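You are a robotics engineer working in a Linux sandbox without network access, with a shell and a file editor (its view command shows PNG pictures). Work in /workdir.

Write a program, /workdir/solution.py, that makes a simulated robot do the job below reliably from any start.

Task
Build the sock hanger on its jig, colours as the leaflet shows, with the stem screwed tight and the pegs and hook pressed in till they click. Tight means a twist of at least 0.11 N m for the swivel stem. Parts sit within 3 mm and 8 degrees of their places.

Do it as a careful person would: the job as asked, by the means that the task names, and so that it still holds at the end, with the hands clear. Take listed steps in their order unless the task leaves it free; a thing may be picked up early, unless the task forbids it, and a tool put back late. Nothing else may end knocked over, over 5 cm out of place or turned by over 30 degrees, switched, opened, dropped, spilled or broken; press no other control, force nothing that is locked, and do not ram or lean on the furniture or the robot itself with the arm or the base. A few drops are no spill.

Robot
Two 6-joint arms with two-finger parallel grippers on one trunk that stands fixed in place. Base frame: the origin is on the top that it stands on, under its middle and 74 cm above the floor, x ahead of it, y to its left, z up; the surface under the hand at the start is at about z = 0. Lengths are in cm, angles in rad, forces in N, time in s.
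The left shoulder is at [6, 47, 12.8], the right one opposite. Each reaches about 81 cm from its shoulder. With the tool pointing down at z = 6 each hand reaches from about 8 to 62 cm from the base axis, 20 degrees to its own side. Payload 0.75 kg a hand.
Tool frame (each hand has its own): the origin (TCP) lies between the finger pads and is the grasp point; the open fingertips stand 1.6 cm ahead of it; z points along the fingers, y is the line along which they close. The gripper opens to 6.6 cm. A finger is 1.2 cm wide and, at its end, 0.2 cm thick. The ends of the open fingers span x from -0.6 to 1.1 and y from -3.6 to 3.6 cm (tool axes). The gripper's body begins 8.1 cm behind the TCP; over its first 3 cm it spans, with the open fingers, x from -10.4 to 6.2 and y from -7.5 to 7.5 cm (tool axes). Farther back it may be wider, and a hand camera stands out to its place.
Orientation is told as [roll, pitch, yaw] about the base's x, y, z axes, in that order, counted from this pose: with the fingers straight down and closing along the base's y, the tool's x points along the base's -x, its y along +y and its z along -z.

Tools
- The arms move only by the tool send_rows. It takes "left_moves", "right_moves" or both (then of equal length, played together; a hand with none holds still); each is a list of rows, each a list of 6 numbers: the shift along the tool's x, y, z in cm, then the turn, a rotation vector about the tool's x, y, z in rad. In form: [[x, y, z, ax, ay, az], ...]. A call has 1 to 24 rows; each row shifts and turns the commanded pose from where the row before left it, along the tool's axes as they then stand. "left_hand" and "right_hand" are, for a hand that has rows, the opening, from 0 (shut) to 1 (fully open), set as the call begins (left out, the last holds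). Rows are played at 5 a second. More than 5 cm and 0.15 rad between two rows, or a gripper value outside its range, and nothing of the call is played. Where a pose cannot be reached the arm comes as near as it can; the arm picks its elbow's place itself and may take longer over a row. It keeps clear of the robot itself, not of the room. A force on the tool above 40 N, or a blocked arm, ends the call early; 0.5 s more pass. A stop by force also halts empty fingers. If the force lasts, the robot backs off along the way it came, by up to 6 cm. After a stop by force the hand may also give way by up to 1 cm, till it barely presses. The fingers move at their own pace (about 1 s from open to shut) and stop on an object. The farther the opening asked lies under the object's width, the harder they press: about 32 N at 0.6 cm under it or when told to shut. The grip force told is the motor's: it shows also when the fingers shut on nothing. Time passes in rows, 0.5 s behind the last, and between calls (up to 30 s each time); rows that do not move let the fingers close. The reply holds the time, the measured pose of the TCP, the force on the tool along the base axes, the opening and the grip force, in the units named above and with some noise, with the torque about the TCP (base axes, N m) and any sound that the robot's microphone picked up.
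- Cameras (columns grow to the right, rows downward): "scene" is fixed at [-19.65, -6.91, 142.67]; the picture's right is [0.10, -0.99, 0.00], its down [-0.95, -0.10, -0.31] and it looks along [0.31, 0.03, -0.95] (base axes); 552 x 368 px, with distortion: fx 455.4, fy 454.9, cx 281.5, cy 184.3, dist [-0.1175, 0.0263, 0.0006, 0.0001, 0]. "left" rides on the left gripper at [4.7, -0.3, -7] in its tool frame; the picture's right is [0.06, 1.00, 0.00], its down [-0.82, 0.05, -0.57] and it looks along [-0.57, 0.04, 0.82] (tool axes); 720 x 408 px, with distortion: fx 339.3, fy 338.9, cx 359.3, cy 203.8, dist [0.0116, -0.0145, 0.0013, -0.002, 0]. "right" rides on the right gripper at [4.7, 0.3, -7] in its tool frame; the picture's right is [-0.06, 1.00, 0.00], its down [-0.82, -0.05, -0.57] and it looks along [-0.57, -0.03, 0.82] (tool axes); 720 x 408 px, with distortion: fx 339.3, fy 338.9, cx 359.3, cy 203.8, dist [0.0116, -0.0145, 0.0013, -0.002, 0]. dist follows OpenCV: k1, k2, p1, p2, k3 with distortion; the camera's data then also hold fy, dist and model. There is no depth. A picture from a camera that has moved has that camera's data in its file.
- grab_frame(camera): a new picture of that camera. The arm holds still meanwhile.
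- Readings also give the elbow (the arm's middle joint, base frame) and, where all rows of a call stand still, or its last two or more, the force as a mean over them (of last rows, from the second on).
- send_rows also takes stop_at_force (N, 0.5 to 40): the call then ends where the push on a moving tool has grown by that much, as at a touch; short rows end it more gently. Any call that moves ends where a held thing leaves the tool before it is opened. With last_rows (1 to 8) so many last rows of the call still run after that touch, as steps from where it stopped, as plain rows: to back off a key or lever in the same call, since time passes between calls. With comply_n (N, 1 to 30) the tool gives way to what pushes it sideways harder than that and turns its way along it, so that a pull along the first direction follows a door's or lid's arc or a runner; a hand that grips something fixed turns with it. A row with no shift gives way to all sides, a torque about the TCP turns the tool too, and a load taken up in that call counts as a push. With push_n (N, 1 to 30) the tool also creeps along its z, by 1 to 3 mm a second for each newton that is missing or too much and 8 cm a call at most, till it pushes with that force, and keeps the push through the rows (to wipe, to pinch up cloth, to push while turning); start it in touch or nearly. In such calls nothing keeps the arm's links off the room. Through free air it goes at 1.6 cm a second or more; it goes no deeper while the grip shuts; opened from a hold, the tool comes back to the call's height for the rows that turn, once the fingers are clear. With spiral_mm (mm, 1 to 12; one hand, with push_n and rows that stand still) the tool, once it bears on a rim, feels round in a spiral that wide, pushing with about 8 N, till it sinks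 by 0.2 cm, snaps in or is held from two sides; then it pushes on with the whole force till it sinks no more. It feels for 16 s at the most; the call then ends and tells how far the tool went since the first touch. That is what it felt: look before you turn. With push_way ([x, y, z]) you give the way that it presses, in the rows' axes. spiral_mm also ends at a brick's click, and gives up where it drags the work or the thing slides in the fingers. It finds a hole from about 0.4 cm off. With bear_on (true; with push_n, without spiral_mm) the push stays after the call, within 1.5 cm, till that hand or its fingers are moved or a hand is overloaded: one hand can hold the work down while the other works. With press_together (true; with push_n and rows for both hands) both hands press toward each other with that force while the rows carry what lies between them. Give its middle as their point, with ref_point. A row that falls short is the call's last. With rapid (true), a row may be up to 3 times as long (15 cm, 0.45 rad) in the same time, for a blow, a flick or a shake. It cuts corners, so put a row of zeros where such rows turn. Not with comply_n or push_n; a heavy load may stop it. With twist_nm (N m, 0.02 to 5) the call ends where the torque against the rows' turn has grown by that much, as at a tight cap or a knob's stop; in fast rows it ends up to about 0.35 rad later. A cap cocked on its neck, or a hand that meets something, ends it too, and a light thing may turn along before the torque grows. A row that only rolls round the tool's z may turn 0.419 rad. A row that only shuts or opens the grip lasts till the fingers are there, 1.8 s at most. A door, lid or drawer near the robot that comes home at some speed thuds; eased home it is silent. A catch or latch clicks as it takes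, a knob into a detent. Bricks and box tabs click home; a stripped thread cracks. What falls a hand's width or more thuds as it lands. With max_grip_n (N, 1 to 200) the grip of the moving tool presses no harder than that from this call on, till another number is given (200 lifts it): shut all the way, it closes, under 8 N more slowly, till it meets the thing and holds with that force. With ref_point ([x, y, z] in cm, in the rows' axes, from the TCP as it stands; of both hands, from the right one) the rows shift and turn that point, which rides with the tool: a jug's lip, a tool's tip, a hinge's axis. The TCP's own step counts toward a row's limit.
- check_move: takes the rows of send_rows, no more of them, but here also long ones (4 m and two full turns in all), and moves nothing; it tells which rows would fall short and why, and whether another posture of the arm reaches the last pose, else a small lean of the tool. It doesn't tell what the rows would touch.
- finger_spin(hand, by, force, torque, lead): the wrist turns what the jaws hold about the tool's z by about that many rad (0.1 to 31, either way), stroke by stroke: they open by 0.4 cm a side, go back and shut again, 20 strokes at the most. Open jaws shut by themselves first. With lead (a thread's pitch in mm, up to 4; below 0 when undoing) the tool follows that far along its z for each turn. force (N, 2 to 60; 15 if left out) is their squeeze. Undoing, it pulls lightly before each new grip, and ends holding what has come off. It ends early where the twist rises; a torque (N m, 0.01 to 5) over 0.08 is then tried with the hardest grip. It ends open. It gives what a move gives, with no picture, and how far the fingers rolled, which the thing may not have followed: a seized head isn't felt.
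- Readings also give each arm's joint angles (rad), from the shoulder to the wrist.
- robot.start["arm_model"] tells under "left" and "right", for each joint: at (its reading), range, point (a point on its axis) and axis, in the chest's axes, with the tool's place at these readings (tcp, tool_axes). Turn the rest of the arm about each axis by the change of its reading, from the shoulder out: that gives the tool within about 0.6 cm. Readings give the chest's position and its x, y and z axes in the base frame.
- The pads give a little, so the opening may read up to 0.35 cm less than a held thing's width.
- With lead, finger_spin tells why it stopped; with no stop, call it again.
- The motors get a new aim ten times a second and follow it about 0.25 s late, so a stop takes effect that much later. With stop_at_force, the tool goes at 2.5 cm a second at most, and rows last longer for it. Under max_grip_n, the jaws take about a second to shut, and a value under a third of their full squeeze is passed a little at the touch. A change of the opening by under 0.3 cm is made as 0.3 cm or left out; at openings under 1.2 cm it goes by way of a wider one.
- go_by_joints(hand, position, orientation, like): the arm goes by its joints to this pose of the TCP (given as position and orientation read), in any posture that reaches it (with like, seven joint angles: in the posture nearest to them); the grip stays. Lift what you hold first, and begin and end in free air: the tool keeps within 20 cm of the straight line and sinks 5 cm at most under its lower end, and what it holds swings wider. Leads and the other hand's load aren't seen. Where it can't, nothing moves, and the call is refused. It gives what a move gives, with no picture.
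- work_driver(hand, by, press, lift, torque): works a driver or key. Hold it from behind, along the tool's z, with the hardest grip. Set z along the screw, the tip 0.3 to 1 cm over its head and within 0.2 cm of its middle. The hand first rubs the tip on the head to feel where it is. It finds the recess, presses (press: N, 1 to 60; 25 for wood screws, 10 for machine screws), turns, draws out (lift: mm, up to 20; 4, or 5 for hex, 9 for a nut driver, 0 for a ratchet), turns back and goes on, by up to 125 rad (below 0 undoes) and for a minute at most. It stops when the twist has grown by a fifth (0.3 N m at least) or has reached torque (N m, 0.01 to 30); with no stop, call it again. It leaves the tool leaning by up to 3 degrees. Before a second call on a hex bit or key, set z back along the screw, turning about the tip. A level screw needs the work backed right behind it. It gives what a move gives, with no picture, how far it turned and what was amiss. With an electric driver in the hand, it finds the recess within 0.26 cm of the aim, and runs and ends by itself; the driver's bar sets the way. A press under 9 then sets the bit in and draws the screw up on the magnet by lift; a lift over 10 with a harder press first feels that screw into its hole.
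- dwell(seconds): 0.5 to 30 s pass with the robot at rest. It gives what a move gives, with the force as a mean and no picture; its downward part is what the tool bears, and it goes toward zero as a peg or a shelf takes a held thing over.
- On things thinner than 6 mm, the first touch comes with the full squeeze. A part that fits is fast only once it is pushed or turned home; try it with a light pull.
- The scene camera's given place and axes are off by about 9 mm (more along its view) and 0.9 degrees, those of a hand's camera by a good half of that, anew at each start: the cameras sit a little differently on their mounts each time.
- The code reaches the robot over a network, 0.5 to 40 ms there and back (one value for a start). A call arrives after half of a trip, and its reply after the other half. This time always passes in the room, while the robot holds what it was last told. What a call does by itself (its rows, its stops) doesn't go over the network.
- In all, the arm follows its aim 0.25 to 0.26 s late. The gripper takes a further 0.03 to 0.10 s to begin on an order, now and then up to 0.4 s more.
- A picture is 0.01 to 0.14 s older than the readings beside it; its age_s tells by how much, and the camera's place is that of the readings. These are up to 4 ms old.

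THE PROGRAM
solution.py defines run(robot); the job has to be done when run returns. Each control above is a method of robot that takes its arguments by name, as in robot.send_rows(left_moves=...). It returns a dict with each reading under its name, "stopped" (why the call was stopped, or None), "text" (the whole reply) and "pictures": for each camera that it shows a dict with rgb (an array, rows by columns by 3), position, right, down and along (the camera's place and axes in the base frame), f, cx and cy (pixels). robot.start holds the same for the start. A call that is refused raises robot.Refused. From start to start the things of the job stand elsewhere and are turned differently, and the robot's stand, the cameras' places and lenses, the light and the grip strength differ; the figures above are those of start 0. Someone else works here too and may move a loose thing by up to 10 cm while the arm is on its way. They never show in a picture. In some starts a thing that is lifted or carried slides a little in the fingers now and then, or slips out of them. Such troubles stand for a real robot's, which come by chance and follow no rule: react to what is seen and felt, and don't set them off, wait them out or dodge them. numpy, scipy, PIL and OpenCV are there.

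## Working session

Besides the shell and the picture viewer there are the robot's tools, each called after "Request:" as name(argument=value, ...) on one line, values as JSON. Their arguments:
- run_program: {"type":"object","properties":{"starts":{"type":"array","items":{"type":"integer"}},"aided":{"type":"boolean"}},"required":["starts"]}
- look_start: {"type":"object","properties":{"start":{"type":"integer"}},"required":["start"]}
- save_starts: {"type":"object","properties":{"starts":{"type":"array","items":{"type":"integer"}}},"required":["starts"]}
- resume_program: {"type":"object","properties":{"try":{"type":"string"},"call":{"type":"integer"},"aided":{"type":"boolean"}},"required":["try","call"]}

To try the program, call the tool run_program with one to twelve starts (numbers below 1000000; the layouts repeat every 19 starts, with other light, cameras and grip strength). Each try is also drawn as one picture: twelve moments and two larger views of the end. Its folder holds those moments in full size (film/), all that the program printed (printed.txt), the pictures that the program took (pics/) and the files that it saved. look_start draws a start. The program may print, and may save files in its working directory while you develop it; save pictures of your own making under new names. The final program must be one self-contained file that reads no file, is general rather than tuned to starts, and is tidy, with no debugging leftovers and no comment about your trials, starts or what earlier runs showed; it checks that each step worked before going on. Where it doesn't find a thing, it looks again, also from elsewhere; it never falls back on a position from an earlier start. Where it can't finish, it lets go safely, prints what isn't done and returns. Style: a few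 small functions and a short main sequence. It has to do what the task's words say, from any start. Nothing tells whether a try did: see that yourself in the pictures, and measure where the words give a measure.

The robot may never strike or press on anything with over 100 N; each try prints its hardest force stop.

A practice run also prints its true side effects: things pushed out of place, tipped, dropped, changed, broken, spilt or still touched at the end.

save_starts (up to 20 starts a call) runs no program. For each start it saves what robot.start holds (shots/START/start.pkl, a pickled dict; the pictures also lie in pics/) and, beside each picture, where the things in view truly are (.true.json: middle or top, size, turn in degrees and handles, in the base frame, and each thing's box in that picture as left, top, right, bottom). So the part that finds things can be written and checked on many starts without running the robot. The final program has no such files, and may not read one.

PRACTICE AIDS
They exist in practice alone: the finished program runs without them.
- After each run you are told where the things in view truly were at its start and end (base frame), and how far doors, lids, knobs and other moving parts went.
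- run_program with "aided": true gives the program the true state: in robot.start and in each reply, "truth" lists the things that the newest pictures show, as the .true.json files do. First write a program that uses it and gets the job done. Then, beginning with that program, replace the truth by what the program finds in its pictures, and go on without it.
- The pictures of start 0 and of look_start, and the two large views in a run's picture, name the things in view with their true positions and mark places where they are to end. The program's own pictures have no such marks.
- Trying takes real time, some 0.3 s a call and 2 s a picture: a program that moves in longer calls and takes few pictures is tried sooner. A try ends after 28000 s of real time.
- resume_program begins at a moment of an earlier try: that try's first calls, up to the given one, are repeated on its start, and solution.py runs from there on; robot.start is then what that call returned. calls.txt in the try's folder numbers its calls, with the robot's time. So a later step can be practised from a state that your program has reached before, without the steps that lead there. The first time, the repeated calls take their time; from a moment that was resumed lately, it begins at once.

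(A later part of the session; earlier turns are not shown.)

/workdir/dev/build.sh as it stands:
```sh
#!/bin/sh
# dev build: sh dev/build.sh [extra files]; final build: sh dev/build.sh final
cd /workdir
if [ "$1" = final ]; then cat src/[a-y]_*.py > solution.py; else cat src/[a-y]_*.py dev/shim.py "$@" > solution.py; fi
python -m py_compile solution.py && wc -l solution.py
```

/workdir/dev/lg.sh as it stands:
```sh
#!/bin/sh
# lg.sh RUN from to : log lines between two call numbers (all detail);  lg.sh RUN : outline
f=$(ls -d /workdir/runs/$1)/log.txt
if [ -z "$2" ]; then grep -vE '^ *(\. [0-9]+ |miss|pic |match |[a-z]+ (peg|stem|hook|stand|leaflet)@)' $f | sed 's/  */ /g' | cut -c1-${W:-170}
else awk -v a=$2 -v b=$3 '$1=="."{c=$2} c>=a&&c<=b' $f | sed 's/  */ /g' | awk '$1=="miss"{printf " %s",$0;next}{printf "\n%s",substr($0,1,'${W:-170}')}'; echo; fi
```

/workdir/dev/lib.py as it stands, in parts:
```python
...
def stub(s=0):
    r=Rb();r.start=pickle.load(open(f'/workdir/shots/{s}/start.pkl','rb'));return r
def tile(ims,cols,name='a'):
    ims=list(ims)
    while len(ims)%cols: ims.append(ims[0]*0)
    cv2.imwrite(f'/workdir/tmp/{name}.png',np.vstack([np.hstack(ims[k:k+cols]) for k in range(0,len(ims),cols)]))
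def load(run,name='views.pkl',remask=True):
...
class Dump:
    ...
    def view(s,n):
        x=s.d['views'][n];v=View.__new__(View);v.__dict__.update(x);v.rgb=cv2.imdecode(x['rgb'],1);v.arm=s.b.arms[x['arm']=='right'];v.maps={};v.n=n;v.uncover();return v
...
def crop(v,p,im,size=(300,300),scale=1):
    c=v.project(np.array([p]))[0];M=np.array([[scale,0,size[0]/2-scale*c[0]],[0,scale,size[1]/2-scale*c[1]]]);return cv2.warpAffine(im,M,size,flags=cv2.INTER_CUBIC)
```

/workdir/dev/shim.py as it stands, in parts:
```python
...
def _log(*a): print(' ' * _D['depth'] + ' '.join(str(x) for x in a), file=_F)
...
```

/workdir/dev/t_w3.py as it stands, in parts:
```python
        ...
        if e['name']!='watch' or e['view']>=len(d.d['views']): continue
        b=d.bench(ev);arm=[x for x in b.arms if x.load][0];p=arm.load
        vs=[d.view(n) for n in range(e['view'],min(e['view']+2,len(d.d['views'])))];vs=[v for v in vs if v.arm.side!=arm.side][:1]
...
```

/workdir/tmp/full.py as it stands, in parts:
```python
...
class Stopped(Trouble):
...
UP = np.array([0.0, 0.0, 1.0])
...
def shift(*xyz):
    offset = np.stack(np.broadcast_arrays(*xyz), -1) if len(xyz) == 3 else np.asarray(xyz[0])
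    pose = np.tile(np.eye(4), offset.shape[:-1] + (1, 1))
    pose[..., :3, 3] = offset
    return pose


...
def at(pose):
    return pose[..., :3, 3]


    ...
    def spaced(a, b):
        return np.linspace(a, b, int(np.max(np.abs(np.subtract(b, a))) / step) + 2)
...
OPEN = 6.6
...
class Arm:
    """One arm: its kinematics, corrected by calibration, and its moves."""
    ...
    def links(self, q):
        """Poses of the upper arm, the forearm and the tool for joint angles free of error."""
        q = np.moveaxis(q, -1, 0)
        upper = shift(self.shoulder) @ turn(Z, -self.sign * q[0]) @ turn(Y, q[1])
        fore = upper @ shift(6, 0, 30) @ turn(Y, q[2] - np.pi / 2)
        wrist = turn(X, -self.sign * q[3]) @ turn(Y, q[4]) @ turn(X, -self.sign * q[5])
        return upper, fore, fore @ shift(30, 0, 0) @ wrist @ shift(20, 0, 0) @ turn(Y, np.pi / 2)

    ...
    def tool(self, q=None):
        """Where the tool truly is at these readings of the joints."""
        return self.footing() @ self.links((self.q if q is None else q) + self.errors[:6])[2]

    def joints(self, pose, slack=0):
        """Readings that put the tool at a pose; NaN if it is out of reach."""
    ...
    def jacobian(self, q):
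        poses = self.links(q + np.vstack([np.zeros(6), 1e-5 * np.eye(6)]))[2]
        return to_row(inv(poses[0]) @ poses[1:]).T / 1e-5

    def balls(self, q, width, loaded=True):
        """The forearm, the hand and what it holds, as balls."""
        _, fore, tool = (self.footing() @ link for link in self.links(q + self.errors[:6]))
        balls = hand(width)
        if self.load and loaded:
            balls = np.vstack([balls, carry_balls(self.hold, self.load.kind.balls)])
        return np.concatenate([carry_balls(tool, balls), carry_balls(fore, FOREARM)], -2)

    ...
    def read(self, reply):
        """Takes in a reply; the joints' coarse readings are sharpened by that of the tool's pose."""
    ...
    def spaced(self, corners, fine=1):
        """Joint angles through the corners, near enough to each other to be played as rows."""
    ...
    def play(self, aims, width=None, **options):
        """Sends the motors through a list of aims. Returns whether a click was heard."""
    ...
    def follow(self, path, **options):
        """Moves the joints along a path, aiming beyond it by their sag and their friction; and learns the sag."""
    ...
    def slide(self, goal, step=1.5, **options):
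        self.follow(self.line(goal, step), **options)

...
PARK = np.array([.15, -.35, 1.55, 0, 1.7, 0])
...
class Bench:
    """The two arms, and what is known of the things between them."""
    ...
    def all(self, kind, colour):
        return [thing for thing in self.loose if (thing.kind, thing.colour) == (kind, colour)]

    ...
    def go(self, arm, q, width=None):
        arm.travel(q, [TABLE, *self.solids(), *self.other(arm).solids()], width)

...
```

```bash
cd /workdir; export OMP_NUM_THREADS=1; cat > /tmp/c.py <<'E'
exec(open('dev/lib.py').read())
np.set_printoptions(precision=1)
a=Bench(stub(0)).arms[0]
for s in (5,6):
  r=pickle.load(open(f'runs/030_start{s}/rec.pkl','rb'))
  for k in range(3):
    R=[x for x in r if x[0]==k];q0=R[23][2];J=a.jacobian(q0);T=a.links(q0)[2][:3,:3]
    H=[x for x in R if x[1] in('alt','altF')];w=np.array([np.sign((x[2]-q0)[0]) for x in H]);L=np.array([x[2]-x[3] for x in H])
    c=(L[w>0].mean(0)+L[w<0].mean(0))/2;d=(L[w>0].mean(0)-L[w<0].mean(0))/2;res=L-c-w[:,None]*d
    cart=res@J.T
    print(s,k,'centre',c*1e3,'db',d*1e3,'sd',res.std(0)*1e3,'cart mm',(cart[:,:3]@T.T).std(0)*10,'rot',cart[:,3:].std(0)*1e3)
    if k==1: print(np.corrcoef(res.T))
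r=pickle.load(open(f'runs/030_start6/rec.pkl','rb'));R=[x for x in r if x[0]==2][:24];print(np.array([np.r_[(x[2]-R[23][2])[0],x[3]-R[23][2]] for x in R]).T*1e3)
E
python /tmp/c.py
```

```text
5 0 centre [ -3.9 -18.8   4.3  21.2  -2.6  -5.5] db [ 4.  11.7  5.9  3.3  3.1  3.6] sd [1.5 2.5 4.4 2.6 2.6 3.2] cart mm [0.5 0.6 1.1] rot [2.5 2.2 3.5]
5 1 centre [ -3.7 -20.2   8.5  13.5  -7.7  -2.2] db [ 3.6 11.2  6.3  1.9  1.2  2.4] sd [1.8 2.8 4.7 2.2 3.1 1.8] cart mm [0.6 0.6 1.4] rot [3.5 2.1 2.2]
[[ 1.  -0.2  0.1 -0.7 -0.1  0.2]
 [-0.2  1.  -0.5 -0.   0.5 -0.5]
 [ 0.1 -0.5  1.   0.  -0.8  0.2]
 [-0.7 -0.   0.   1.  -0.1 -0.2]
 [-0.1  0.5 -0.8 -0.1  1.  -0.2]
 [ 0.2 -0.5  0.2 -0.2 -0.2  1. ]]
5 2 centre [-6.  -3.7 -2.2 10.7 -1.5 -6.8] db [5.2 6.7 7.6 2.5 2.6 4.1] sd [2.3 1.6 2.2 2.3 2.  3.4] cart mm [0.4 0.4 0.5] rot [2.1 1.8 1.8]
6 0 centre [ 2.3 -6.1  0.1  2.7 -3.4 -0.8] db [ 4.3 11.6  5.7  4.   2.8  4.5] sd [1.2 2.9 4.3 2.5 2.5 2.9] cart mm [0.6 0.5 1.3] rot [2.6 1.6 3.9]
6 1 centre [ 1.  -6.   0.  -4.4 -2.7  0.3] db [ 4.4 12.2  5.4  2.4  2.9  4.7] sd [1.8 3.1 4.8 1.9 3.2 2.6] cart mm [0.7 0.7 0.9] rot [2.6 1.9 2.5]
[[ 1.   0.1 -0.2 -0.5  0.1  0.4]
 [ 0.1  1.  -0.8 -0.1  0.7 -0.2]
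 [-0.2 -0.8  1.  -0.1 -0.8  0.2]
 [-0.5 -0.1 -0.1  1.   0.2 -0.8]
 [ 0.1  0.7 -0.8  0.2  1.  -0.2]
 [ 0.4 -0.2  0.2 -0.8 -0.2  1. ]]
6 2 centre [ 4.9  6.3 -8.  -9.6  3.3  5.6] db [4.7 6.1 8.4 3.2 2.2 4.2] sd [1.7 1.6 2.2 1.3 2.2 2.6] cart mm [0.4 0.4 0.4] rot [1.3 1.4 1.8]
[[  5.   10.   15.   20.   25.   30.   25.   20.   15.   10.    5.    0.   -5.  -10.  -15.  -20.  -25.  -30.  -25.  -20.  -15.  -10.   -5.    0. ]
 [  0.5   0.4   3.8  11.6  16.1  23.1  23.9  19.   15.   10.2   1.9  -0.1  -6.  -10.6 -17.5 -19.1 -23.7 -34.1 -33.8 -28.8 -24.6 -19.  -13.5  -7. ]
 [ -0.2  -0.7   4.6   6.7  13.8  18.7  18.9  19.6  16.3   9.8   6.1   0.2  -4.3  -8.3 -12.  -17.1 -23.5 -30.2 -30.1 -30.5 -27.4 -22.1 -16.  -11.5]
 [  4.   10.7  13.5  19.6  23.3  28.4  28.4  28.2  27.3  26.5  18.5  12.8   9.    4.   -2.4  -7.   -8.8 -13.1 -14.4 -14.4 -14.1  -9.5  -4.7   1.1]
 [ 14.5  19.4  22.6  26.7  30.   33.1  31.4  31.5  24.7  20.9  18.2   9.1   8.3  -0.    0.4  -7.4 -14.5 -14.5 -13.5 -12.2  -7.3  -1.    0.5   8.1]
 [ -0.1   3.2  11.1  18.1  21.5  26.9  24.7  22.3  14.9   7.1   5.3  -0.1  -5.1 -11.9 -13.5 -20.1 -25.7 -32.2 -27.4 -24.3 -18.4 -16.5 -11.4  -4. ]
 [ -7.    0.6   5.6  12.3  17.3  24.2  24.2  19.2  14.6   6.9   0.4  -1.8  -8.2 -13.8 -22.2 -24.2 -27.8 -37.8 -37.8 -31.  -26.  -20.8 -16.3  -8.7]]
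```

```bash
cd /workdir; export OMP_NUM_THREADS=1; cat > /tmp/c.py <<'E'
exec(open('dev/lib.py').read())
np.set_printoptions(precision=1)
a=Bench(stub(0)).arms[0]
for s in (5,6):
  r=pickle.load(open(f'runs/030_start{s}/rec.pkl','rb'))
  for k in range(3):
    R=[x for x in r if x[0]==k];q0=R[23][2];J=a.jacobian(q0);T=a.links(q0)[2][:3,:3];Jp=T@J[:3]
    L=np.array([x[2]-x[3] for x in R]);tau=-np.array([x[4] for x in R])@Jp
    H=np.array([x[1] in('alt','altF') for x in R]);w=np.array([np.sign((x[2]-q0)[0]) for x in R])
    up,dn=tau[H&(w>0)],tau[H&(w<0)]
    g=np.array([np.polyfit(tau[:,j],L[:,j],1)[0] if j<5 else 0 for j in range(6)])
    res=L-tau*g;res-=res.mean(0)
    print(s,k,'tau c',((up.mean(0)+dn.mean(0))/2)[:3],'fr',((up.mean(0)-dn.mean(0))/2)[:5],'sd',up.std(0)[:3],'give e-5',g[:5]*1e5,'res',res.std(0)*1e3,'cart',(res@Jp.T).std(0)*10)
    hold=np.array([x[1]=='hold' for x in R]);print('     hold noise',(tau[hold]-tau[np.roll(hold,-1)]).std(0)/1.41)
E
python /tmp/c.py
```

```text
5 0 tau c [ 12.  -21.5  -8.6] fr [ 14.7  87.7  60.8 -27.9  10.2] sd [51.  40.2 30.1] give e-5 [ 0.2 12.7  8.  -9.1  2.8] res [4.6 4.5 5.2 3.1 3.3 4.2] cart [2.5 1.4 2.9]
     hold noise [36.4 30.8 22.5 11.7 16.8  0. ]
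5 1 tau c [-2.7  2.   7.6] fr [ 9.2 69.7 35.6  3.7 -5.4] sd [21.3 27.9 49.5] give e-5 [ 3.7 12.3  3.5  7.3  3.2] res [4.1 6.2 6.1 2.7 3.1 3.2] cart [2.2 1.1 4.1]
     hold noise [22.9 37.  41.5  9.2 24.9  0. ]
5 2 tau c [-2.9 -5.7 -5.2] fr [15.2 49.1 68.2 11.  10.2] sd [12.8  7.5 16.8] give e-5 [19.1 12.7  9.5 13.  10.6] res [3.4 2.4 3.3 2.5 2.8 4.8] cart [1.1 0.8 1.4]
     hold noise [12.5 12.8 21.8  9.1  9.   0. ]
6 0 tau c [  7.7 -15.8  -2.4] fr [  1.9  82.7  49.  -24.3  -0.4] sd [32.3 32.6 38.5] give e-5 [ -0.1  11.6   6.4 -10.9   2.8] res [4.8 4.8 5.8 3.3 3.1 4.8] cart [2.6 1.4 3.2]
     hold noise [36.3 27.3 20.5  7.6 19.   0. ]
6 1 tau c [-5.5 -9.2  2. ] fr [16.9 77.1 47.8  6.7  2. ] sd [24.1 32.2 38.8] give e-5 [ 7.3 12.7  3.9  9.3  2.3] res [4.2 6.4 5.5 2.8 3.9 4.7] cart [2.2 1.3 4.1]
     hold noise [29.7 30.2 27.4 11.9 13.2  0. ]
6 2 tau c [ -0.8 -13.   -9.7] fr [16.8 43.6 65.6 12.2 12.3] sd [10.9 15.5 16.3] give e-5 [19.4 12.9 11.3 15.7  9.7] res [2.7 2.2 3.3 2.4 2.4 4.7] cart [1.1 0.7 1.2]
     hold noise [10.7 14.7 20.1  7.8 11.   0. ]
```

```bash
cd /workdir; export OMP_NUM_THREADS=1; cat dev/x1.py | head -30; cat > /tmp/c.py <<'E'
exec(open('dev/lib.py').read())
for r in ('029_start5','029_start2'):
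    d=Dump(r)
    for k,e in enumerate(d.ev):
        if e['name']=='press' or (e['name']=='watch' and d.ev[k-1]['name']=='hover') or e['name']=='plan_lift':
            side=e['args'][0] or e['args'][1];a=e['state']['arms'][side];print(e['name'][:3],e['call'],side[0],'%.2f'%a['q'][2],end=' | ')
    print()
    for k,e in enumerate(d.ev):
        if e['name']=='clear_hands' and e['call'] in (354,1313,186,522): print(e['call'],[(a['q'],a['sag']*1e3) for a in e['state']['arms'].values() if abs(a['q']-PARK).max()>.3])
E
python /tmp/c.py
```

```text
def run(robot):
    import re, pickle
    bench = Bench(robot); out = []; rng = np.random.default_rng(0)
    for arm in bench.arms: bench.go(arm, PARK, 3.3)
    arm = bench.arms[0]; bench.go(arm, arm.joints(shift(22, 33, 27) @ turn(Z, -.75) @ turn(Y, np.pi)), 3.3)
    while len(out) < 260:
        d, az = rng.uniform(10, 19), rng.uniform(-1.4, -.1)
        T = shift(6 + d * np.cos(az), 47 + d * np.sin(az), 2) @ from_row(np.r_[0, 0, 0, rng.normal(0, .2, 2), 0]) @ turn(Z, az + rng.uniform(-2.8, 2.8)) @ turn(Y, np.pi)
        far = shift(9 * np.cos(az), 9 * np.sin(az), 0) @ T
        P = np.array([arm.links(arm.aim)[2], shift(0, 0, 20) @ far, far, T])
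        if not np.isfinite(arm.joints(P)).all(): continue
        t = robot.check_move(left_moves=to_row(inv(P[:-1]) @ P[1:]).tolist())['text']
        out.append((P, t))
    pickle.dump(out, open('guard.pkl', 'wb'))
pla 106 l 1.78 | wat 111 l 1.11 | wat 123 l 1.10 | pre 142 r 0.67 | pla 173 r 2.29 | wat 178 r 1.50 | pre 192 r 0.83 | pla 212 l 1.29 | pla 230 l 1.23 | wat 237 l 0.82 | wat 247 l 0.95 | pre 262 r 1.33 | pla 283 r 1.38 | pla 301 r 1.53 | wat 307 r 1.18 | pre 328 r 0.99 | pla 346 l 1.64 | pla 486 l 1.15 | wat 493 l 0.62 | wat 511 l 1.35 | wat 524 l 0.68 | wat 543 l 0.97 | pla 625 l 1.15 | wat 632 l 0.63 | wat 648 l 1.23 | wat 666 l 0.68 | pre 686 r 0.63 | pre 842 r 0.65 | pla 854 r 2.70 | pla 872 r 2.43 | wat 879 r 0.80 | wat 898 r 0.83 | wat 914 r 0.83 | wat 931 r 0.73 | pre 953 l 1.06 | pla 968 r 2.60 | pla 987 r 2.41 | wat 992 r 1.96 | pre 1010 r 1.31 | pla 1095 l 2.42 | pla 1222 l 2.41 | wat 1231 l 0.87 | wat 1246 l 0.71 | pre 1267 r 1.48 | pla 1288 r 1.15 | wat 1294 r 1.09 | pre 1475 l 0.69 | pre 1565 l 0.79 | 
354 [(array([ 0.61,  0.99,  0.57,  1.22,  1.32, -1.47]), array([ -0.03, -34.6 ,  47.15,  28.85, -15.15, -36.02]))]
1313 [(array([ 0.87,  0.76,  0.65, -0.01,  1.57, -1.48]), array([  0.35, -29.98,  18.  ,   6.62, -12.08,   3.46]))]
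pla 108 l 1.22 | wat 115 l 1.03 | pre 135 l 0.96 | pla 150 r 1.42 | pla 178 r 1.45 | pla 292 r 1.69 | wat 298 r 1.41 | pre 316 l 1.30 | pla 332 r 1.58 | pla 350 r 1.97 | wat 355 r 1.48 | pre 374 l 0.76 | pla 389 l 2.58 | pla 408 l 2.51 | wat 415 l 1.70 | pre 432 l 0.64 | pre 578 l 0.77 | pre 676 r 0.64 | pre 744 r 0.64 | 
186 [(array([ 1.37,  0.6 ,  1.18, -1.  ,  1.03,  1.46]), array([ -3.1 , -14.94,   8.69,  -2.96, -12.4 ,   5.57]))]
522 [(array([ 0.93,  0.78,  0.72, -0.04,  1.52,  0.14]), array([  4.08, -10.57, -14.2 ,   1.6 , -11.62,   0.31]))]
```

```bash
cd /workdir; cat > dev/x2.py <<'E'

def _band(arm,q):
    out=norm((at(arm.links(q)[2])+at(arm.links(q)[1])*1.0-2*arm.shoulder)[:2])/2
    return np.array([4,3+.19*out,6,2.5,2,3.5])*1e-3
def _followB(self, path, gain=.6, **options):
    start, way, aims = self.q, np.zeros(6), [];band=_band(self,path[-1])
    for before, q in zip([start, *path], path):
        way = np.clip(way + (q - before) / .002, -1, 1)
        aims.append(q + self.sag + band * way)
    self.play([*aims, aims[-1]], **options)
    lag, gone = self.aim - self.q - self.sag, norm((path[-1] - start)[:5])
    actual=np.sign(self.q-start) if gone<.15 else way
    change = np.where(np.abs(self.q - start) > .002, lag - band * actual, lag - lag.clip(-band, band))
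    self.sag = self.sag + min(gain + gone, 1) * change
def _followC(self, path, **options):
    # Cartesian integrator on top of the friction feed-forward
    start, way, aims = self.q, np.zeros(6), [];band=_band(self,path[-1])
    for before, q in zip([start, *path], path):
        way = np.clip(way + (q - before) / .004, -1, 1)
        aims.append(q + self.sag + band * way)
    self.play([*aims, aims[-1]], **options)
    gone = norm((path[-1] - start)[:5])
    self.sag = self.sag + min(.45 + gone, 1) * (path[-1]-self.q)
def _exp(robot):
    b=Bench(robot);rec=[];A=Arm.follow
    arm=b.arms[0];b.go(b.arms[1],PARK,OPEN)
    r=robot.r.go_by_joints(hand='left',position=arm.reply['left_position'],orientation=arm.reply['left_orientation'],like=arm.reply['left_joint angles'])
    _log(r['text']);arm.aim=arm.q;arm.read(r);_log('lag',(arm.aim-arm.q)*1e3)
    rng=np.random.default_rng(1)
    for k in range(15):
        el=(.65,.85,1.1,1.5,2.0)[k%5]
        while True:
            q0=np.array([rng.uniform(.5,1.1),rng.uniform(-.5,1.1),el,rng.uniform(-1,1),rng.uniform(.6,1.8),rng.uniform(-2,2)]);T=arm.tool(q0)
            if 23<T[2,3]<27 and T[2,2]<-.3 and T[0,3]<46 and arm.balls(q0,6.6)[:,2].min()>21 and np.isfinite(arm.joints(shift(0,0,2)@T)).all(): break
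        for name,f in (('A',A),('B',_followB),('C',_followC)):
            Arm.follow=f
            arm.follow(arm.spaced([arm.q,q0+[-.3,-.4,.3,0,0,0],arm.joints(shift(0,0,2)@T)]))
            m=[at(arm.tool())-at(T)-2*UP]
            for i in range(5):
                try: arm.slide(T,np.clip(norm(at(arm.tool())-at(T))/3,.15,.6),stop_at_force=22)
                except Trouble as e: _log(e)
                m.append(at(arm.tool())-at(T))
            rec.append((name,el,np.array(m),arm.sag.copy()))
    _pk.dump(rec,open('rec.pkl','wb'))
_run=_exp
E
sh dev/build.sh dev/x2.py
```

```text
1459 solution.py
```

Request:
run_program(starts=[5,2], aided=true)

```text
start 5: the program ran to its end; ended at 456 s after 278 calls; force stops 0; side effects: none; picture: runs/031_start5/film.png
truly, at the start (base frame, cm): hanging peg middle [27.1, 33.8, 0.9], turned -122.0 degrees; hanging peg middle [28.1, -40.9, 0.9], turned -28.0 degrees; hanging peg middle [22.1, 13.0, 0.8], turned 90.0 degrees; hanging peg middle [21.7, -41.3, 0.8], turned 70.0 degrees; hanging peg middle [44.2, -21.9, 0.8], turned -164.0 degrees; hanging peg middle [20.5, 30.8, 0.8], turned 47.0 degrees; hanging peg middle [15.3, -30.8, 0.8], turned 129.0 degrees; hanging peg middle [19.8, 35.9, 0.8], turned 29.0 degrees; hanging peg middle [16.9, 14.2, 0.8], turned 89.0 degrees; hanging peg middle [17.6, -22.8, 0.8], turned 138.0 degrees; hanging peg middle [51.1, 24.8, 0.8], turned 172.0 degrees; hanging peg middle [48.5, -36.0, 0.8], turned 70.0 degrees; swivel stem middle [41.4, 23.2, 10.5], turned -102.0 degrees; swivel hook middle [42.8, -32.0, 12.1], turned -90.0 degrees; hanger ring middle [36.0, -5.0, 8.9], turned -90.0 degrees; peg stand middle [34.5, -32.0, 4.3], turned -90.0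 degrees
truly, at the end (base frame, cm): hanging peg middle [27.1, 33.8, 0.9], turned -122.0 degrees; hanging peg middle [28.1, -40.9, 0.9], turned -28.0 degrees; hanging peg middle [22.1, 13.0, 0.8], turned 90.0 degrees; hanging peg middle [21.7, -41.3, 0.8], turned 70.0 degrees; hanging peg middle [44.2, -21.9, 0.8], turned -164.0 degrees; hanging peg middle [20.5, 30.8, 0.8], turned 47.0 degrees; hanging peg middle [15.3, -30.8, 0.8], turned 129.0 degrees; hanging peg middle [16.9, 14.2, 0.8], turned 89.0 degrees; hanging peg middle [17.6, -22.8, 0.8], turned 138.0 degrees; hanging peg middle [51.1, 24.8, 0.8], turned 172.0 degrees; hanging peg middle [48.5, -36.0, 0.8], turned 70.0 degrees; swivel stem middle [41.4, 23.2, 10.5], turned -102.0 degrees; swivel hook middle [42.8, -32.0, 12.1], turned -90.0 degrees; peg stand middle [33.3, 24.9, 4.3], turned -102.0 degrees; peg stand middle [34.5, -32.0, 4.3], turned -90.0 degrees; hanger ring middle [36.0, -5.0, 8.9], turned -90.0 degrees
calls 277 pics 0 real 251 cpu 2

start 2: the program ran to its end; ended at 465 s after 278 calls; force stops 0; side effects: none; picture: runs/031_start2/film.png
truly, at the start (base frame, cm): hanging peg middle [19.1, 30.2, 0.8], turned -51.0 degrees; hanging peg middle [50.0, -12.6, 0.8], turned 113.0 degrees; hanging peg middle [39.7, 21.1, 0.8], turned -151.0 degrees; hanging peg middle [51.0, -2.9, 0.8], turned -136.0 degrees; hanging peg middle [17.8, -5.3, 0.8], turned 95.0 degrees; hanging peg middle [37.9, 43.5, 0.8], turned 118.0 degrees; hanging peg middle [20.3, -25.2, 0.8], turned 96.0 degrees; hanging peg middle [21.4, 43.5, 0.8], turned 102.0 degrees; hanging peg middle [18.2, 36.6, 0.8], turned -56.0 degrees; hanging peg middle [31.8, -13.4, 1.0], turned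 -56.0 degrees; hanging peg middle [50.8, 36.4, 0.8], turned -143.0 degrees; hanging peg middle [40.5, -12.0, 0.9], turned -39.0 degrees; swivel hook middle [42.8, -22.0, 12.1], turned -90.0 degrees; hanger ring middle [36.0, 5.0, 8.9], turned -90.0 degrees; peg stand middle [34.5, -22.0, 4.3], turned -90.0 degrees; peg stand middle [34.5, 32.0, 4.3], turned -90.0 degrees
truly, at the end (base frame, cm): hanging peg middle [19.1, 30.2, 0.8], turned -51.0 degrees; hanging peg middle [50.0, -12.6, 0.8], turned 113.0 degrees; hanging peg middle [39.7, 21.1, 0.8], turned -151.0 degrees; hanging peg middle [51.0, -2.9, 0.8], turned -136.0 degrees; hanging peg middle [17.8, -5.3, 0.8], turned 95.0 degrees; hanging peg middle [37.9, 43.5, 0.8], turned 118.0 degrees; hanging peg middle [20.3, -25.2, 0.8], turned 96.0 degrees; hanging peg middle [18.2, 36.6, 0.8], turned -56.0 degrees; hanging peg middle [31.8, -13.4, 1.0], turned -56.0 degrees; hanging peg middle [50.8, 36.4, 0.8], turned -143.0 degrees; hanging peg middle [40.5, -12.0, 0.9], turned -39.0 degrees; swivel stem middle [42.8, 32.0, 10.5], turned -90.0 degrees; swivel hook middle [42.8, -22.0, 12.1], turned -90.0 degrees; peg stand middle [34.5, 32.0, 4.3], turned -90.0 degrees; hanger ring middle [36.0, 5.0, 8.9], turned -90.0 degrees; peg stand middle [34.5, -22.0, 4.3], turned -90.0 degrees
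calls 277 pics 0 real 256 cpu 2
```

```bash
cd /workdir; head -20 runs/031_start5/log.txt | cut -c1-150 | grep -vE '^(right|chest)'; cat > /tmp/c.py <<'E'
import pickle,numpy as np,glob,sys
np.set_printoptions(linewidth=220,suppress=True,precision=2)
r=sum((pickle.load(open(f,'rb')) for f in glob.glob('runs/%s*/rec.pkl'%sys.argv[1])),[])
for el in sorted({x[1] for x in r}):
    for n in sorted({x[0] for x in r}):
        M=np.array([x[2] for x in r if x[:2]==(n,el)]);S=np.array([x[3] for x in r if x[:2]==(n,el)])
        print(el,n,'xy',np.sqrt((M[...,:2]**2).sum(-1).mean(0)),'z',np.sqrt((M[...,2]**2).mean(0)),'max',np.abs(M[:,2:]).max().round(2),'sag',(S.mean(0)*1e3).round(),(S.std(0)*1e3).round()[:3])
E
python /tmp/c.py 031
```

```text
 . 1 2.2 r 8 [ 33.68 -42.94  34.46] F [2.6, 1.0, 3.8] Tz -0.09 w 6.6 0.0 q [ 0.02  1.71 -0.01]  
time_s: 3.0
left_position: [30.1, 47.06, 32.32]
left_orientation: [0.004, 0.019, 0.002]
left_wrist_force: [-0.2, -0.9, 1.6]
left_ft_torque: [0.03, -0.02, -0.03]
left_width: 6.6
left_grasp_force: 0.0
left_joint angles: [0.002, -0.33, 0.0, 1.59, -0.003, 1.901, 0.002]
left_elbow: [1.89, 47.0, 43.11]
0.65 A xy [0.27 0.34 0.28 0.26 0.17 0.1 ] z [0.94 0.7  0.52 0.67 0.85 0.76] max 1.77 sag [ -1. -32.   2.   7.  -6.  -3.] [ 2.  9. 15.]
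0.65 B xy [0.29 0.22 0.17 0.08 0.09 0.08] z [0.6  0.3  0.17 0.14 0.17 0.08] max 0.36 sag [ -1. -29.   4.   9.  -7.  -6.] [ 3.  6. 12.]
0.65 C xy [0.32 0.23 0.13 0.11 0.1  0.09] z [0.35 0.19 0.29 0.1  0.2  0.17] max 0.53 sag [ -1. -32.  -0.   7.  -6.  -2.] [ 4.  5. 14.]
0.85 A xy [0.59 0.43 0.26 0.14 0.12 0.11] z [0.5  0.42 0.21 0.15 0.25 0.14] max 0.41 sag [  0. -27.  -4.   5.  -4.  -3.] [ 2.  7. 10.]
0.85 B xy [0.38 0.2  0.17 0.14 0.14 0.12] z [0.33 0.33 0.4  0.26 0.15 0.14] max 0.96 sag [  0. -29.  -4.   5.  -5.  -3.] [ 3.  5. 12.]
0.85 C xy [0.45 0.15 0.18 0.13 0.1  0.11] z [0.24 0.2  0.21 0.21 0.2  0.19] max 0.39 sag [  1. -26.  -8.   4.  -3.  -1.] [ 2.  6. 13.]
1.1 A xy [0.42 0.23 0.21 0.12 0.06 0.12] z [0.37 0.22 0.15 0.21 0.12 0.11] max 0.42 sag [ -0. -21.  -9.   6.  -1.   1.] [ 1.  4. 10.]
1.1 B xy [0.22 0.18 0.11 0.11 0.1  0.09] z [0.24 0.28 0.3  0.15 0.15 0.11] max 0.53 sag [ -2. -21.  -9.   4.   1.   1.] [3. 3. 8.]
1.1 C xy [0.28 0.18 0.13 0.1  0.09 0.09] z [0.13 0.2  0.12 0.13 0.12 0.15] max 0.29 sag [ -2. -23.  -8.   4.  -0.   0.] [3. 5. 9.]
1.5 A xy [0.25 0.14 0.08 0.05 0.09 0.05] z [0.19 0.22 0.1  0.11 0.03 0.04] max 0.23 sag [ -1. -16.  -8.   0.  -1.  -2.] [3. 5. 7.]
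1.5 B xy [0.23 0.24 0.1  0.1  0.1  0.11] z [0.21 0.34 0.23 0.14 0.16 0.12] max 0.46 sag [ -1. -17.  -8.  -1.  -1.   2.] [2. 4. 5.]
1.5 C xy [0.22 0.14 0.1  0.07 0.07 0.06] z [0.15 0.21 0.13 0.06 0.07 0.06] max 0.3 sag [  0. -16.  -8.   1.  -1.  -3.] [3. 5. 7.]
2.0 A xy [0.34 0.22 0.11 0.08 0.08 0.08] z [0.22 0.25 0.17 0.12 0.07 0.09] max 0.24 sag [ -3. -10.  -8.   2.   1.  -3.] [2. 4. 5.]
2.0 B xy [0.28 0.25 0.17 0.13 0.1  0.07] z [0.24 0.23 0.08 0.09 0.07 0.03] max 0.31 sag [-3. -9. -8.  2.  0. -2.] [3. 3. 5.]
2.0 C xy [0.18 0.13 0.08 0.05 0.06 0.05] z [0.22 0.16 0.05 0.04 0.05 0.08] max 0.18 sag [ -2. -10.  -7.   1.   0.  -1.] [2. 3. 6.]
```

```bash
cd /workdir; export OMP_NUM_THREADS=1; sed -i 's/^        b=d.bench(ev);arm=\[x for x in b.arms if x.load\]\[0\];p=arm.load$/&\n        if p.colour not in COLS: continue/; s/^ims=\[\]$/ims=[];import os;COLS=os.environ.get("C","red white yellow black blue")/' dev/t_w3.py; C=white python dev/t_w3.py 029_start5 | cut -c11-
```

```text
 116 white z 15.0 m 0.44/0.86 err [-0.03  0.05  1.84] tool [-1.53  0.04 -1.02] tilt [0] 5 [1.66 0.   1.95] 2.24 
 117 white z 11.4 m 0.50/0.86 err [0.55 0.15 1.76] tool [-1.8   0.14 -0.38] tilt [3] 15 [ 1.73 -0.    2.14] 2.24 
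 118 white z 18.2 m 0.64/0.79 err [-0.41  0.25  0.61] tool [-0.48  0.1  -0.6 ] tilt [19] 11 [0.61 0.   1.89] 2.24 
 119 white z 13.9 m 0.31/0.50 err [-0.01  0.07 -0.64] tool [0.59 0.06 0.24] tilt [8] 10 [-0.06  0.    0.5 ] 2.24 
 120 white z 16.1 m 0.15/0.43 err [ 0.01  0.16 -0.29] tool [0.23 0.15 0.18] tilt [4] 5 [-0.03 -0.    0.42] 2.24 FAIL
 121 white z 11.9 m 0.48/0.71 err [0.72 0.1  0.38] tool [-0.7   0.14  0.4 ] tilt [0] 19 [0.66 0.   1.34] 2.24 
 122 white z 16.0 m 0.53/0.93 err [0.11 0.69 1.17] tool [-0.97 -0.03 -0.95] tilt [20] 12 [1.14 0.   2.08] 2.24 
 123 white z 13.5 m 0.39/0.71 err [-0.02  0.2   0.46] tool [-0.32 -0.06 -0.38] tilt [6] 1 [0.57 0.   1.54] 2.24 
 147 white z 16.9 m 0.24/0.43 err [-0.03  0.04 -0.33] tool [0.29 0.04 0.16] tilt [1] 3 [-0.16 -0.    0.74] 2.24 
 148 white z 11.5 m 0.24/0.71 err [0.63 0.04 0.93] tool [-1.12  0.04  0.1 ] tilt [4] 17 [ 0.23 -0.    1.05] 2.24 FAIL
 149 white z 17.8 m 0.36/0.36 err [-0.1  -0.19 -0.23] tool [ 0.19 -0.1   0.24] tilt [21] 19 [0.33 0.   0.69] 2.24 
 150 white z 16.7 m 0.30/0.50 err [-0.04  0.1  -0.21] tool [0.21 0.09 0.07] tilt [2] 2 [ 0.29 -0.    0.79] 2.24 
 151 white z 11.8 m 0.13/0.57 err [-0.21  0.06  0.64] tool [-0.42  0.04 -0.52] tilt [1] 4 [ 0.29 -0.    0.78] 2.24 FAIL
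 152 white z 15.2 m 0.51/0.86 err [-0.03  0.11  1.21] tool [-1.    0.11 -0.68] tilt [0] 3 [ 1.4  -0.    1.74] 2.24 
 153 white z 12.7 m 0.45/0.86 err [-0.13  0.06  1.35] tool [-1.12  0.06 -0.77] tilt [4] 2 [ 1.58 -0.    1.76] 2.24 
 208 white z 16.5 m 0.42/0.50 err [ 0.04 -0.04  0.04] tool [-0.05 -0.04  0.  ] tilt [1] 2 [ 0.16 -0.    0.77] 2.24 
 209 white z 13.4 m 0.40/0.50 err [ 0.04 -0.1  -0.18] tool [ 0.1  -0.1   0.15] tilt [2] 1 [ 0.05 -0.    0.81] 2.24 
 210 white z 16.8 m 0.17/0.50 err [ 0.05 -0.08 -0.29] tool [ 0.19 -0.08  0.23] tilt [1] 2 [ 0.06 -0.    0.82] 2.24 FAIL
 211 white z 13.4 m 0.28/0.57 err [-0.02 -0.12 -0.17] tool [ 0.14 -0.12  0.1 ] tilt [2] 2 [-0.04 -0.    0.86] 2.24 
 212 white z 16.7 m 0.26/0.50 err [ 0.08 -0.01 -0.26] tool [ 0.15 -0.01  0.23] tilt [4] 7 [ 0.07 -0.    0.49] 2.24 
 213 white z 12.3 m 0.53/0.71 err [ 0.07 -0.02  0.9 ] tool [-0.67 -0.01 -0.61] tilt [3] 4 [ 0.77 -0.    1.63] 2.24 
 214 white z 15.7 m 0.45/0.64 err [ 0.05 -0.05  0.67] tool [-0.5  -0.05 -0.45] tilt [1] 1 [ 0.74 -0.    1.22] 2.24 
 215 white z 12.2 m 0.42/0.64 err [ 0.15 -0.05  1.06] tool [-0.82 -0.06 -0.69] tilt [3] 2 [0.96 0.   1.57] 2.24 
 218 white z 17.1 m 0.56/0.57 err [-0.05 -0.09 -0.29] tool [0.28 0.08 0.1 ] tilt [1] 1 [ 0.02 -0.    0.79] 2.24 
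 219 white z 13.0 m 0.36/0.50 err [ 0.04 -0.   -0.43] tool [ 0.37 -0.03  0.22] tilt [0] 0 [-0.18  0.    0.66] 2.24 
 299 white z 15.8 m 0.44/0.79 err [-0.05  0.11  1.26] tool [-1.09  0.07 -0.64] tilt [1] 7 [0.86 0.   1.77] 2.24 
 300 white z 13.6 m 0.28/0.64 err [-0.11  0.16  0.27] tool [-0.21  0.08 -0.25] tilt [7] 7 [ 0.25 -0.    1.17] 2.24 
 301 white z 16.8 m 0.44/0.71 err [-0.16  0.22  0.  ] tool [ 0.09  0.14 -0.21] tilt [0] 4 [-0.11 -0.    1.42] 2.24 
 302 white z 12.7 m 0.53/0.71 err [-0.27  0.13 -0.17] tool [ 0.26  0.02 -0.23] tilt [4] 2 [-0.24 -0.    1.51] 2.24 
```

View /workdir/tmp/a.png

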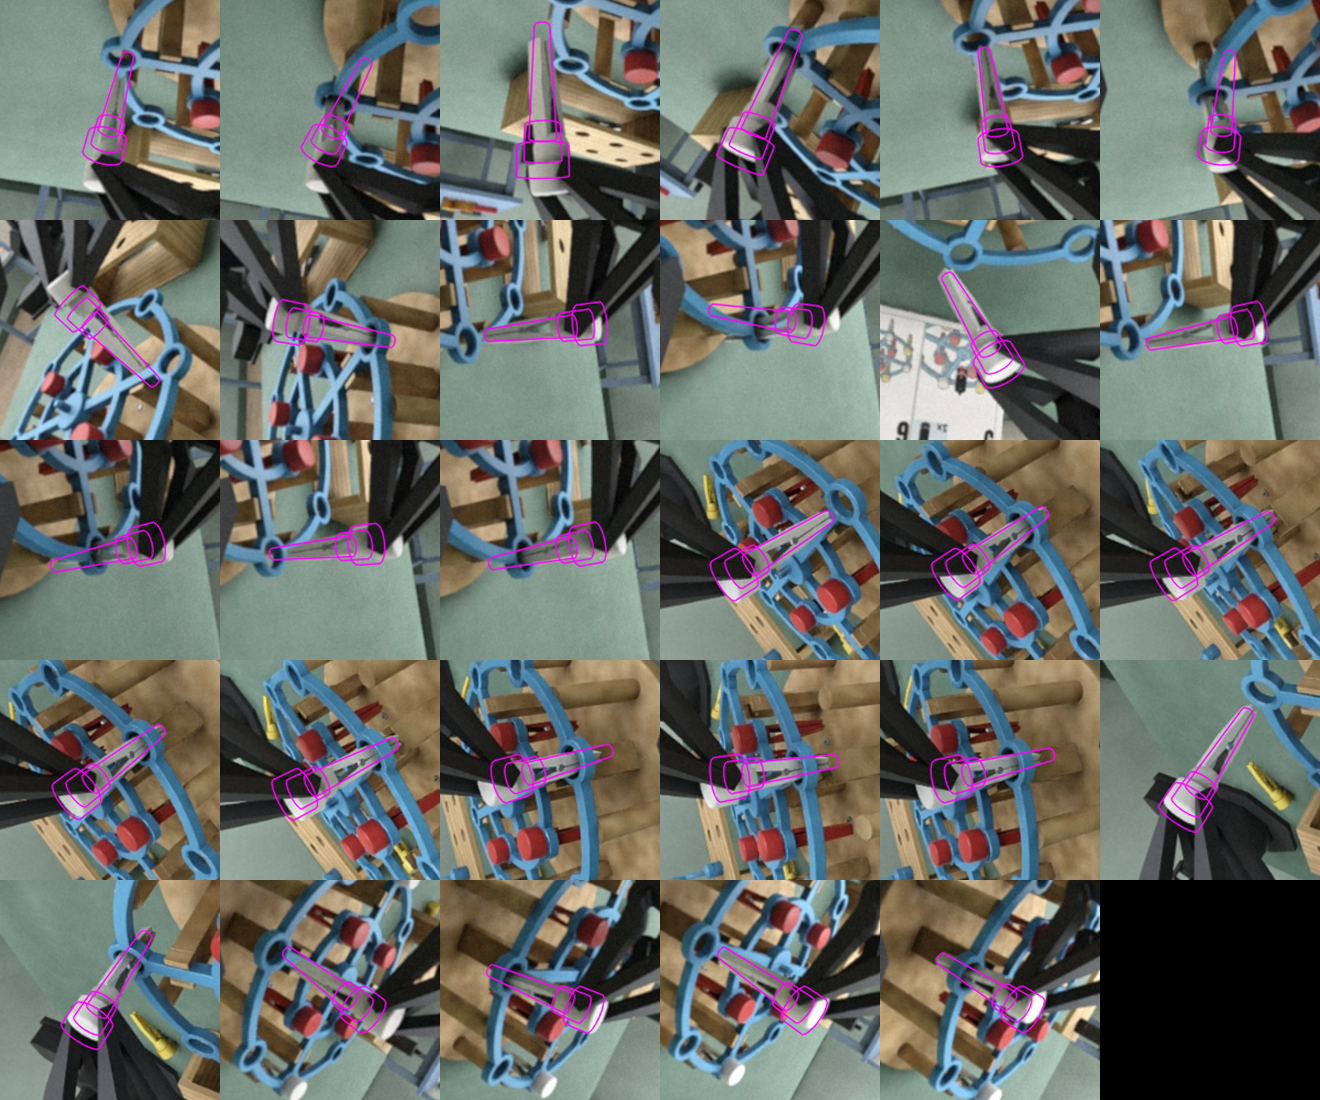

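```bash
cd /workdir; export OMP_NUM_THREADS=1; W=125 sh dev/lg.sh 029_start10 745 821 | grep -vE 'pic |match|> hover|> watch' | sed 's/Tz [-0-9.]* //; s/ q \[.*\] / /; s/white peg@//' | cut -c1-130 | awk '$1!="." || $4=="l"' | head -90; cat > /tmp/c.py <<'E'
exec(open('dev/lib.py').read())
d=Dump('029_start10');ims=[]
for n,x in enumerate(d.d['views']):
    if 748<x['call']<830:
        v=d.view(n);im=crop(v,at(d.b.ring)+[-11.5,0,11],v.rgb[...,::-1].copy(),(260,240),1.);cv2.putText(im,'%d c%d'%(n,x['call']),(3,15),0,.5,(0,255,255));ims.append(im)
tile(ims,5)
E
python /tmp/c.py
```

```text
 . 745 1236.2 l 3 [53.86 31.02 3.75] F [-0.3, -0.3, 1.0] w 3.3 0.1   miss [ 0.03 -0.07 -0.01]
 . 746 1237.8 l 5 [53.9 30.13 1.84] F [-0.9, 0.0, 1.0] w 3.3 0.1   miss [ 0.05 -0.09 -0.11]
 . 747 1239.1 l 3 [53.87 30.17 1.68] F [6.3, -1.3, -1.2] w 3.3 0.1   miss [ 0.02 -0.05 -0.27]
 . 748 1240.2 l 3 [53.63 30.23 1.73] F [1.4, 0.2, -1.8] w 3.3 0.1   miss [-0.22 0.01 -0.23]
 . 749 1241.5 l 4 [53.95 30.14 2.07] F [4.7, -1.5, -1.5] w 3.3 0.2   miss [ 0.1 -0.08 0.12]
 . 750 1242.7 l 3 [53.85 30.21 2.08] F [-1.9, 0.1, 0.7] w 3.3 0.1   miss [ 0. -0.01 0.12]
 . 751 1243.8 l 2 [53.8 30.24 2.08] F [-2.4, 1.4, 0.2] w 2.25 33.5 
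 > plan_lift left call 751 ev 179
 < plan_lift arr [ 0. 0. 10.] cpu 0.1
 . 752 1245.8 l 5 [53.53 30.29 3.85] F [-1.2, -0.3, -3.4] w 2.25 33.3   miss [-0.26 0.06 -0.22]
 . 753 1247.6 l 6 [53.8 30.27 6.47] F [-0.1, -0.5, -2.3] w 2.25 33.1   miss [ 0.01 0.04 -0.11]
 . 754 1249.1 l 5 [53.89 30.33 12.06] F [-0.8, -0.1, -2.3] w 2.25 33.0   miss [ 0.09 0.09 -0.02]
 < fetch left cpu 2.8
 > set_in left white peg(-11.5,0.0) call 754 ev 180
 . 755 1254.5 l 24 [23.28 0.56 20.21] F [0.8, -5.6, -0.3] w 2.25 32.7 
 . 756 1255.7 l 3 [19.01 0. 19.71] F [-0.6, -5.4, -0.3] w 2.25 33.6 
 . 757 1257.6 l 5 [19.24 0.36 17.82] F [-0.6, -0.6, 1.5] w 2.25 32.9   miss [0.08 0.16 0.46]
 . 758 1259.2 l 5 [19.11 0.17 17.34] F [-0.9, 2.9, 0.1] w 2.25 32.6   miss [-0.05 -0.02 -0.02]
 < watch [19.99 -0.34 17.09][-0.01 0.01 1. ] hold [-0.34 0. 0.99] [-0.83 0. -0.55] TRUE-EST [-0.29 0.32 -0.29] tilt
 . 761 1264.9 l 5 [18.93 0.25 17.19] F [0.8, -2.0, 0.9] w 2.25 33.5   miss [ 0.09 -0.13 0.23]
 . 762 1266.1 l 3 [18.93 0.32 17.04] F [-0.2, -2.2, 0.5] w 2.25 33.0   miss [ 0.09 -0.06 0.08]
 . 763 1267.6 l 4 [18.84 0.31 15.68] F [-0.2, -1.1, 2.3] w 2.25 32.9   miss [ 0. -0.07 0.05]
 . 764 1269.0 l 4 [18.91 0.32 14.36] F [0.9, -2.5, 1.9] w 2.25 33.0   miss [ 0.07 -0.06 0.06]
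 . 765 1270.3 l 4 [18.94 0.29 13.3 ] F [2.3, -3.9, 3.4] w 2.25 33.1   miss [ 0.1 -0.09 0.34]
 . 766 1271.6 l 4 [18.91 0.37 12.92] F [1.2, -3.3, 3.2] w 2.22 32.5   miss [ 0.07 -0.01 -0.04]
 < watch [19.67 -0.05 15.33][-0.05 0.03 1. ] hold [-2.49 0. -0.62] [-0.8 0. -0.6] TRUE-EST [-0.31 0.22 -2.94] tilt 
 . 769 1275.0 l 8 [18.87 0.57 16.33] F [-0.1, 0.1, -2.8] w 2.22 32.6   miss [ 0.03 0.19 -0.63]
 . 770 1276.8 l 5 [18.87 0.37 14.3 ] F [-0.8, -4.6, -1.3] w 2.22 33.0   miss [-0.02 -0.07 -0.04]
 < watch [19.37 0.03 15.23][-0.07 0.05 1. ] hold [-1.1 -0. -0.08] [-0.74 0. -0.67] TRUE-EST [-0.16 0.19 -1.54] tilt
 . 773 1279.8 l 4 [19.29 0.36 15.68] F [-0.7, 0.0, -3.5] w 2.22 33.4   miss [ 0.13 0.11 -0.15]
 . 774 1281.7 l 5 [19.15 0.23 14.92] F [0.3, -1.2, 0.8] w 2.22 32.3   miss [-0.01 -0.02 0.42]
 . 775 1283.0 l 4 [19.17 0.2 14.66] F [0.7, -0.7, 2.6] w 2.22 32.9   miss [ 0.01 -0.05 0.17]
 . 776 1284.2 l 3 [19.16 0.29 14.53] F [0.3, 0.8, 1.0] w 2.22 33.4   miss [-0. 0.04 0.03]
 . 777 1285.7 l 5 [19.22 0.19 13.43] F [0.8, -1.3, 2.1] w 2.22 32.7   miss [ 0.06 -0.06 0.27]
 . 778 1286.8 l 3 [19.2 0.18 13.26] F [0.4, -3.0, 1.3] w 2.22 33.2   miss [ 0.04 -0.07 0.1 ]
 . 779 1288.4 l 5 [19.19 0.21 11.91] F [2.0, -1.9, 2.2] w 2.22 33.3   miss [ 0.03 -0.04 0.08]
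 !! watch Trouble('the white peg is not seen in the fingers')
 . 782 1292.0 l 8 [19.24 0.55 14.79] F [0.3, -0.5, -3.7] w 2.22 33.2   miss [ 0.08 0.3 -1.03]
 . 783 1293.5 l 5 [18.77 0.18 15.58] F [-0.2, -0.3, -4.6] w 2.22 32.6   miss [-0.38 -0.07 -0.24]
 . 784 1295.1 l 5 [19.1 0.17 15.78] F [-1.6, -1.3, -3.9] w 2.22 32.7   miss [-0.06 -0.08 -0.05]
 < watch [20.03 -0.46 17.09][ 0.03 -0.02 1. ] hold [-1.72 -0. -0.04] [-0.77 0. -0.64] TRUE-EST [-0.41 0.37 -1.89] t
 . 787 1298.2 l 5 [18.65 0.3 15.58] F [0.8, -4.9, -0.9] w 2.22 32.9   miss [-0.19 -0.17 0.23]
 . 788 1299.6 l 4 [18.78 0.5 15.28] F [0.0, -3.9, -1.2] w 2.22 32.8   miss [-0.05 0.03 -0.07]
 . 789 1301.2 l 5 [19.03 0.38 14.3 ] F [-0.4, -0.7, 0.7] w 2.22 33.0   miss [ 0.19 -0.09 0.28]
 . 790 1302.5 l 4 [19. 0.6 14.07] F [0.5, 0.0, 1.8] w 2.22 32.6   miss [0.16 0.13 0.05]
 . 791 1303.7 l 3 [18.95 0.65 14.03] F [-0.6, 4.0, -1.8] w 2.22 33.1   miss [0.11 0.18 0.01]
 . 792 1305.0 l 3 [18.8 0.29 14.08] F [0.3, 1.5, -0.1] w 2.22 33.0   miss [-0.04 -0.18 0.06]
 . 793 1306.2 l 3 [18.88 0.52 13.94] F [-0.1, -5.1, -1.4] w 2.22 33.0   miss [ 0.04 0.05 -0.07]
 . 794 1307.9 l 5 [18.88 0.39 13.07] F [-0.9, -0.7, 3.1] w 2.22 32.8   miss [ 0.04 -0.08 0.38]
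 . 795 1309.2 l 4 [18.82 0.39 12.88] F [0.6, -0.8, 3.1] w 2.22 33.3   miss [-0.01 -0.08 0.2 ]
 . 796 1310.5 l 4 [18.9 0.19 11.88] F [0.7, -0.8, 6.7] w 2.22 32.9   miss [ 0.06 -0.28 0.53]
 . 797 1312.0 l 5 [18.85 0.35 11.49] F [0.3, -2.9, 5.8] w 2.22 32.8   miss [ 0.02 -0.13 0.14]
 !! watch Trouble('the white peg is not seen in the fingers')
 . 800 1315.5 l 8 [18.6 0.95 13.59] F [0.7, 0.4, -6.1] w 2.22 33.3   miss [-0.24 0.48 -1.76]
 . 801 1317.1 l 5 [18.73 0.43 15.41] F [0.2, -0.7, -4.5] w 2.25 32.7   miss [-0.1 -0.03 0.06]
 < watch [19.7 -0.22 17.24][ 0.04 -0.03 1. ] hold [-2.16 -0. -0.28] [-0.8 -0. -0.61] TRUE-EST [-0.56 0.31 -2.44] ti
 . 804 1320.2 l 4 [18.64 0.41 15.19] F [0.4, -0.7, 1.7] w 2.22 32.9   miss [-0.17 -0.06 0.38]
 . 805 1321.5 l 4 [18.76 0.51 14.88] F [-0.1, -0.2, 0.4] w 2.22 32.7   miss [-0.06 0.04 0.07]
 . 806 1322.8 l 4 [18.71 0.35 13.75] F [-1.3, -0.9, 1.1] w 2.22 33.0   miss [-0.11 -0.12 0.28]
 . 807 1324.1 l 4 [18.69 0.36 13.55] F [-1.3, -1.5, 1.0] w 2.22 32.6   miss [-0.13 -0.11 0.08]
 . 808 1325.3 l 3 [18.69 0.36 13.52] F [-2.3, -1.0, 1.2] w 2.22 33.2   miss [-0.12 -0.11 0.04]
 . 809 1326.4 l 3 [18.69 0.37 13.5 ] F [-1.8, -2.1, -0.4] w 2.22 33.4   miss [-0.13 -0.1 0.02]
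 . 810 1327.5 l 3 [18.67 0.42 13.5 ] F [-1.6, 0.4, -0.7] w 2.22 32.6   miss [-0.15 -0.05 0.02]
 . 811 1329.0 l 4 [18.65 0.37 12.35] F [-1.1, -2.6, 2.5] w 2.22 33.3   miss [-0.17 -0.1 0.21]
 . 812 1330.1 l 3 [18.68 0.37 12.32] F [-3.0, 2.9, 2.1] w 2.22 33.1   miss [-0.14 -0.1 0.18]
 . 813 1331.7 l 5 [18.73 0.28 11.5 ] F [-3.1, -2.4, 7.3] w 2.22 32.7   miss [-0.08 -0.19 0.69]
 . 814 1333.2 l 5 [18.93 0.46 10.77] F [-1.4, -2.2, 6.3] w 2.22 33.2   miss [ 0.12 -0.01 -0.04]
 !! watch Trouble('the white peg is not seen in the fingers')
 . 817 1336.8 l 8 [19.03 1.02 13.57] F [0.1, 0.5, -4.0] w 2.22 32.7   miss [ 0.21 0.55 -1.24]
 !! set_in Trouble('the white peg does not go into its seat')
!! mount Trouble('the white peg does not go into its seat')
> clear_hands call 817 ev 193
 . 818 1337.7 l 2 [19.03 1.02 13.61] F [0.3, -0.2, -3.6] w 2.22 33.2 
 > lay_down left call 818 ev 194
 . 820 1347.5 l 24 [21.37 12.29 14.5 ] F [-0.7, -0.8, 1.9] w 0.0 24.9 STOP stopped in row 24 (le
 !! lay_down Stopped('stopped in row 24 (left hand): the held thing left the tool; the commanded pose is now the measured one
!! clear_hands Stopped('stopped in row 24 (left hand): the held thing left the tool; the commanded pose is now the measured o
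> clear_hands call 820 ev 195
 . 821 1348.4 l 2 [21.4 12.35 14.51] F [0.0, 1.3, 0.3] w 0.0 25.0 
```

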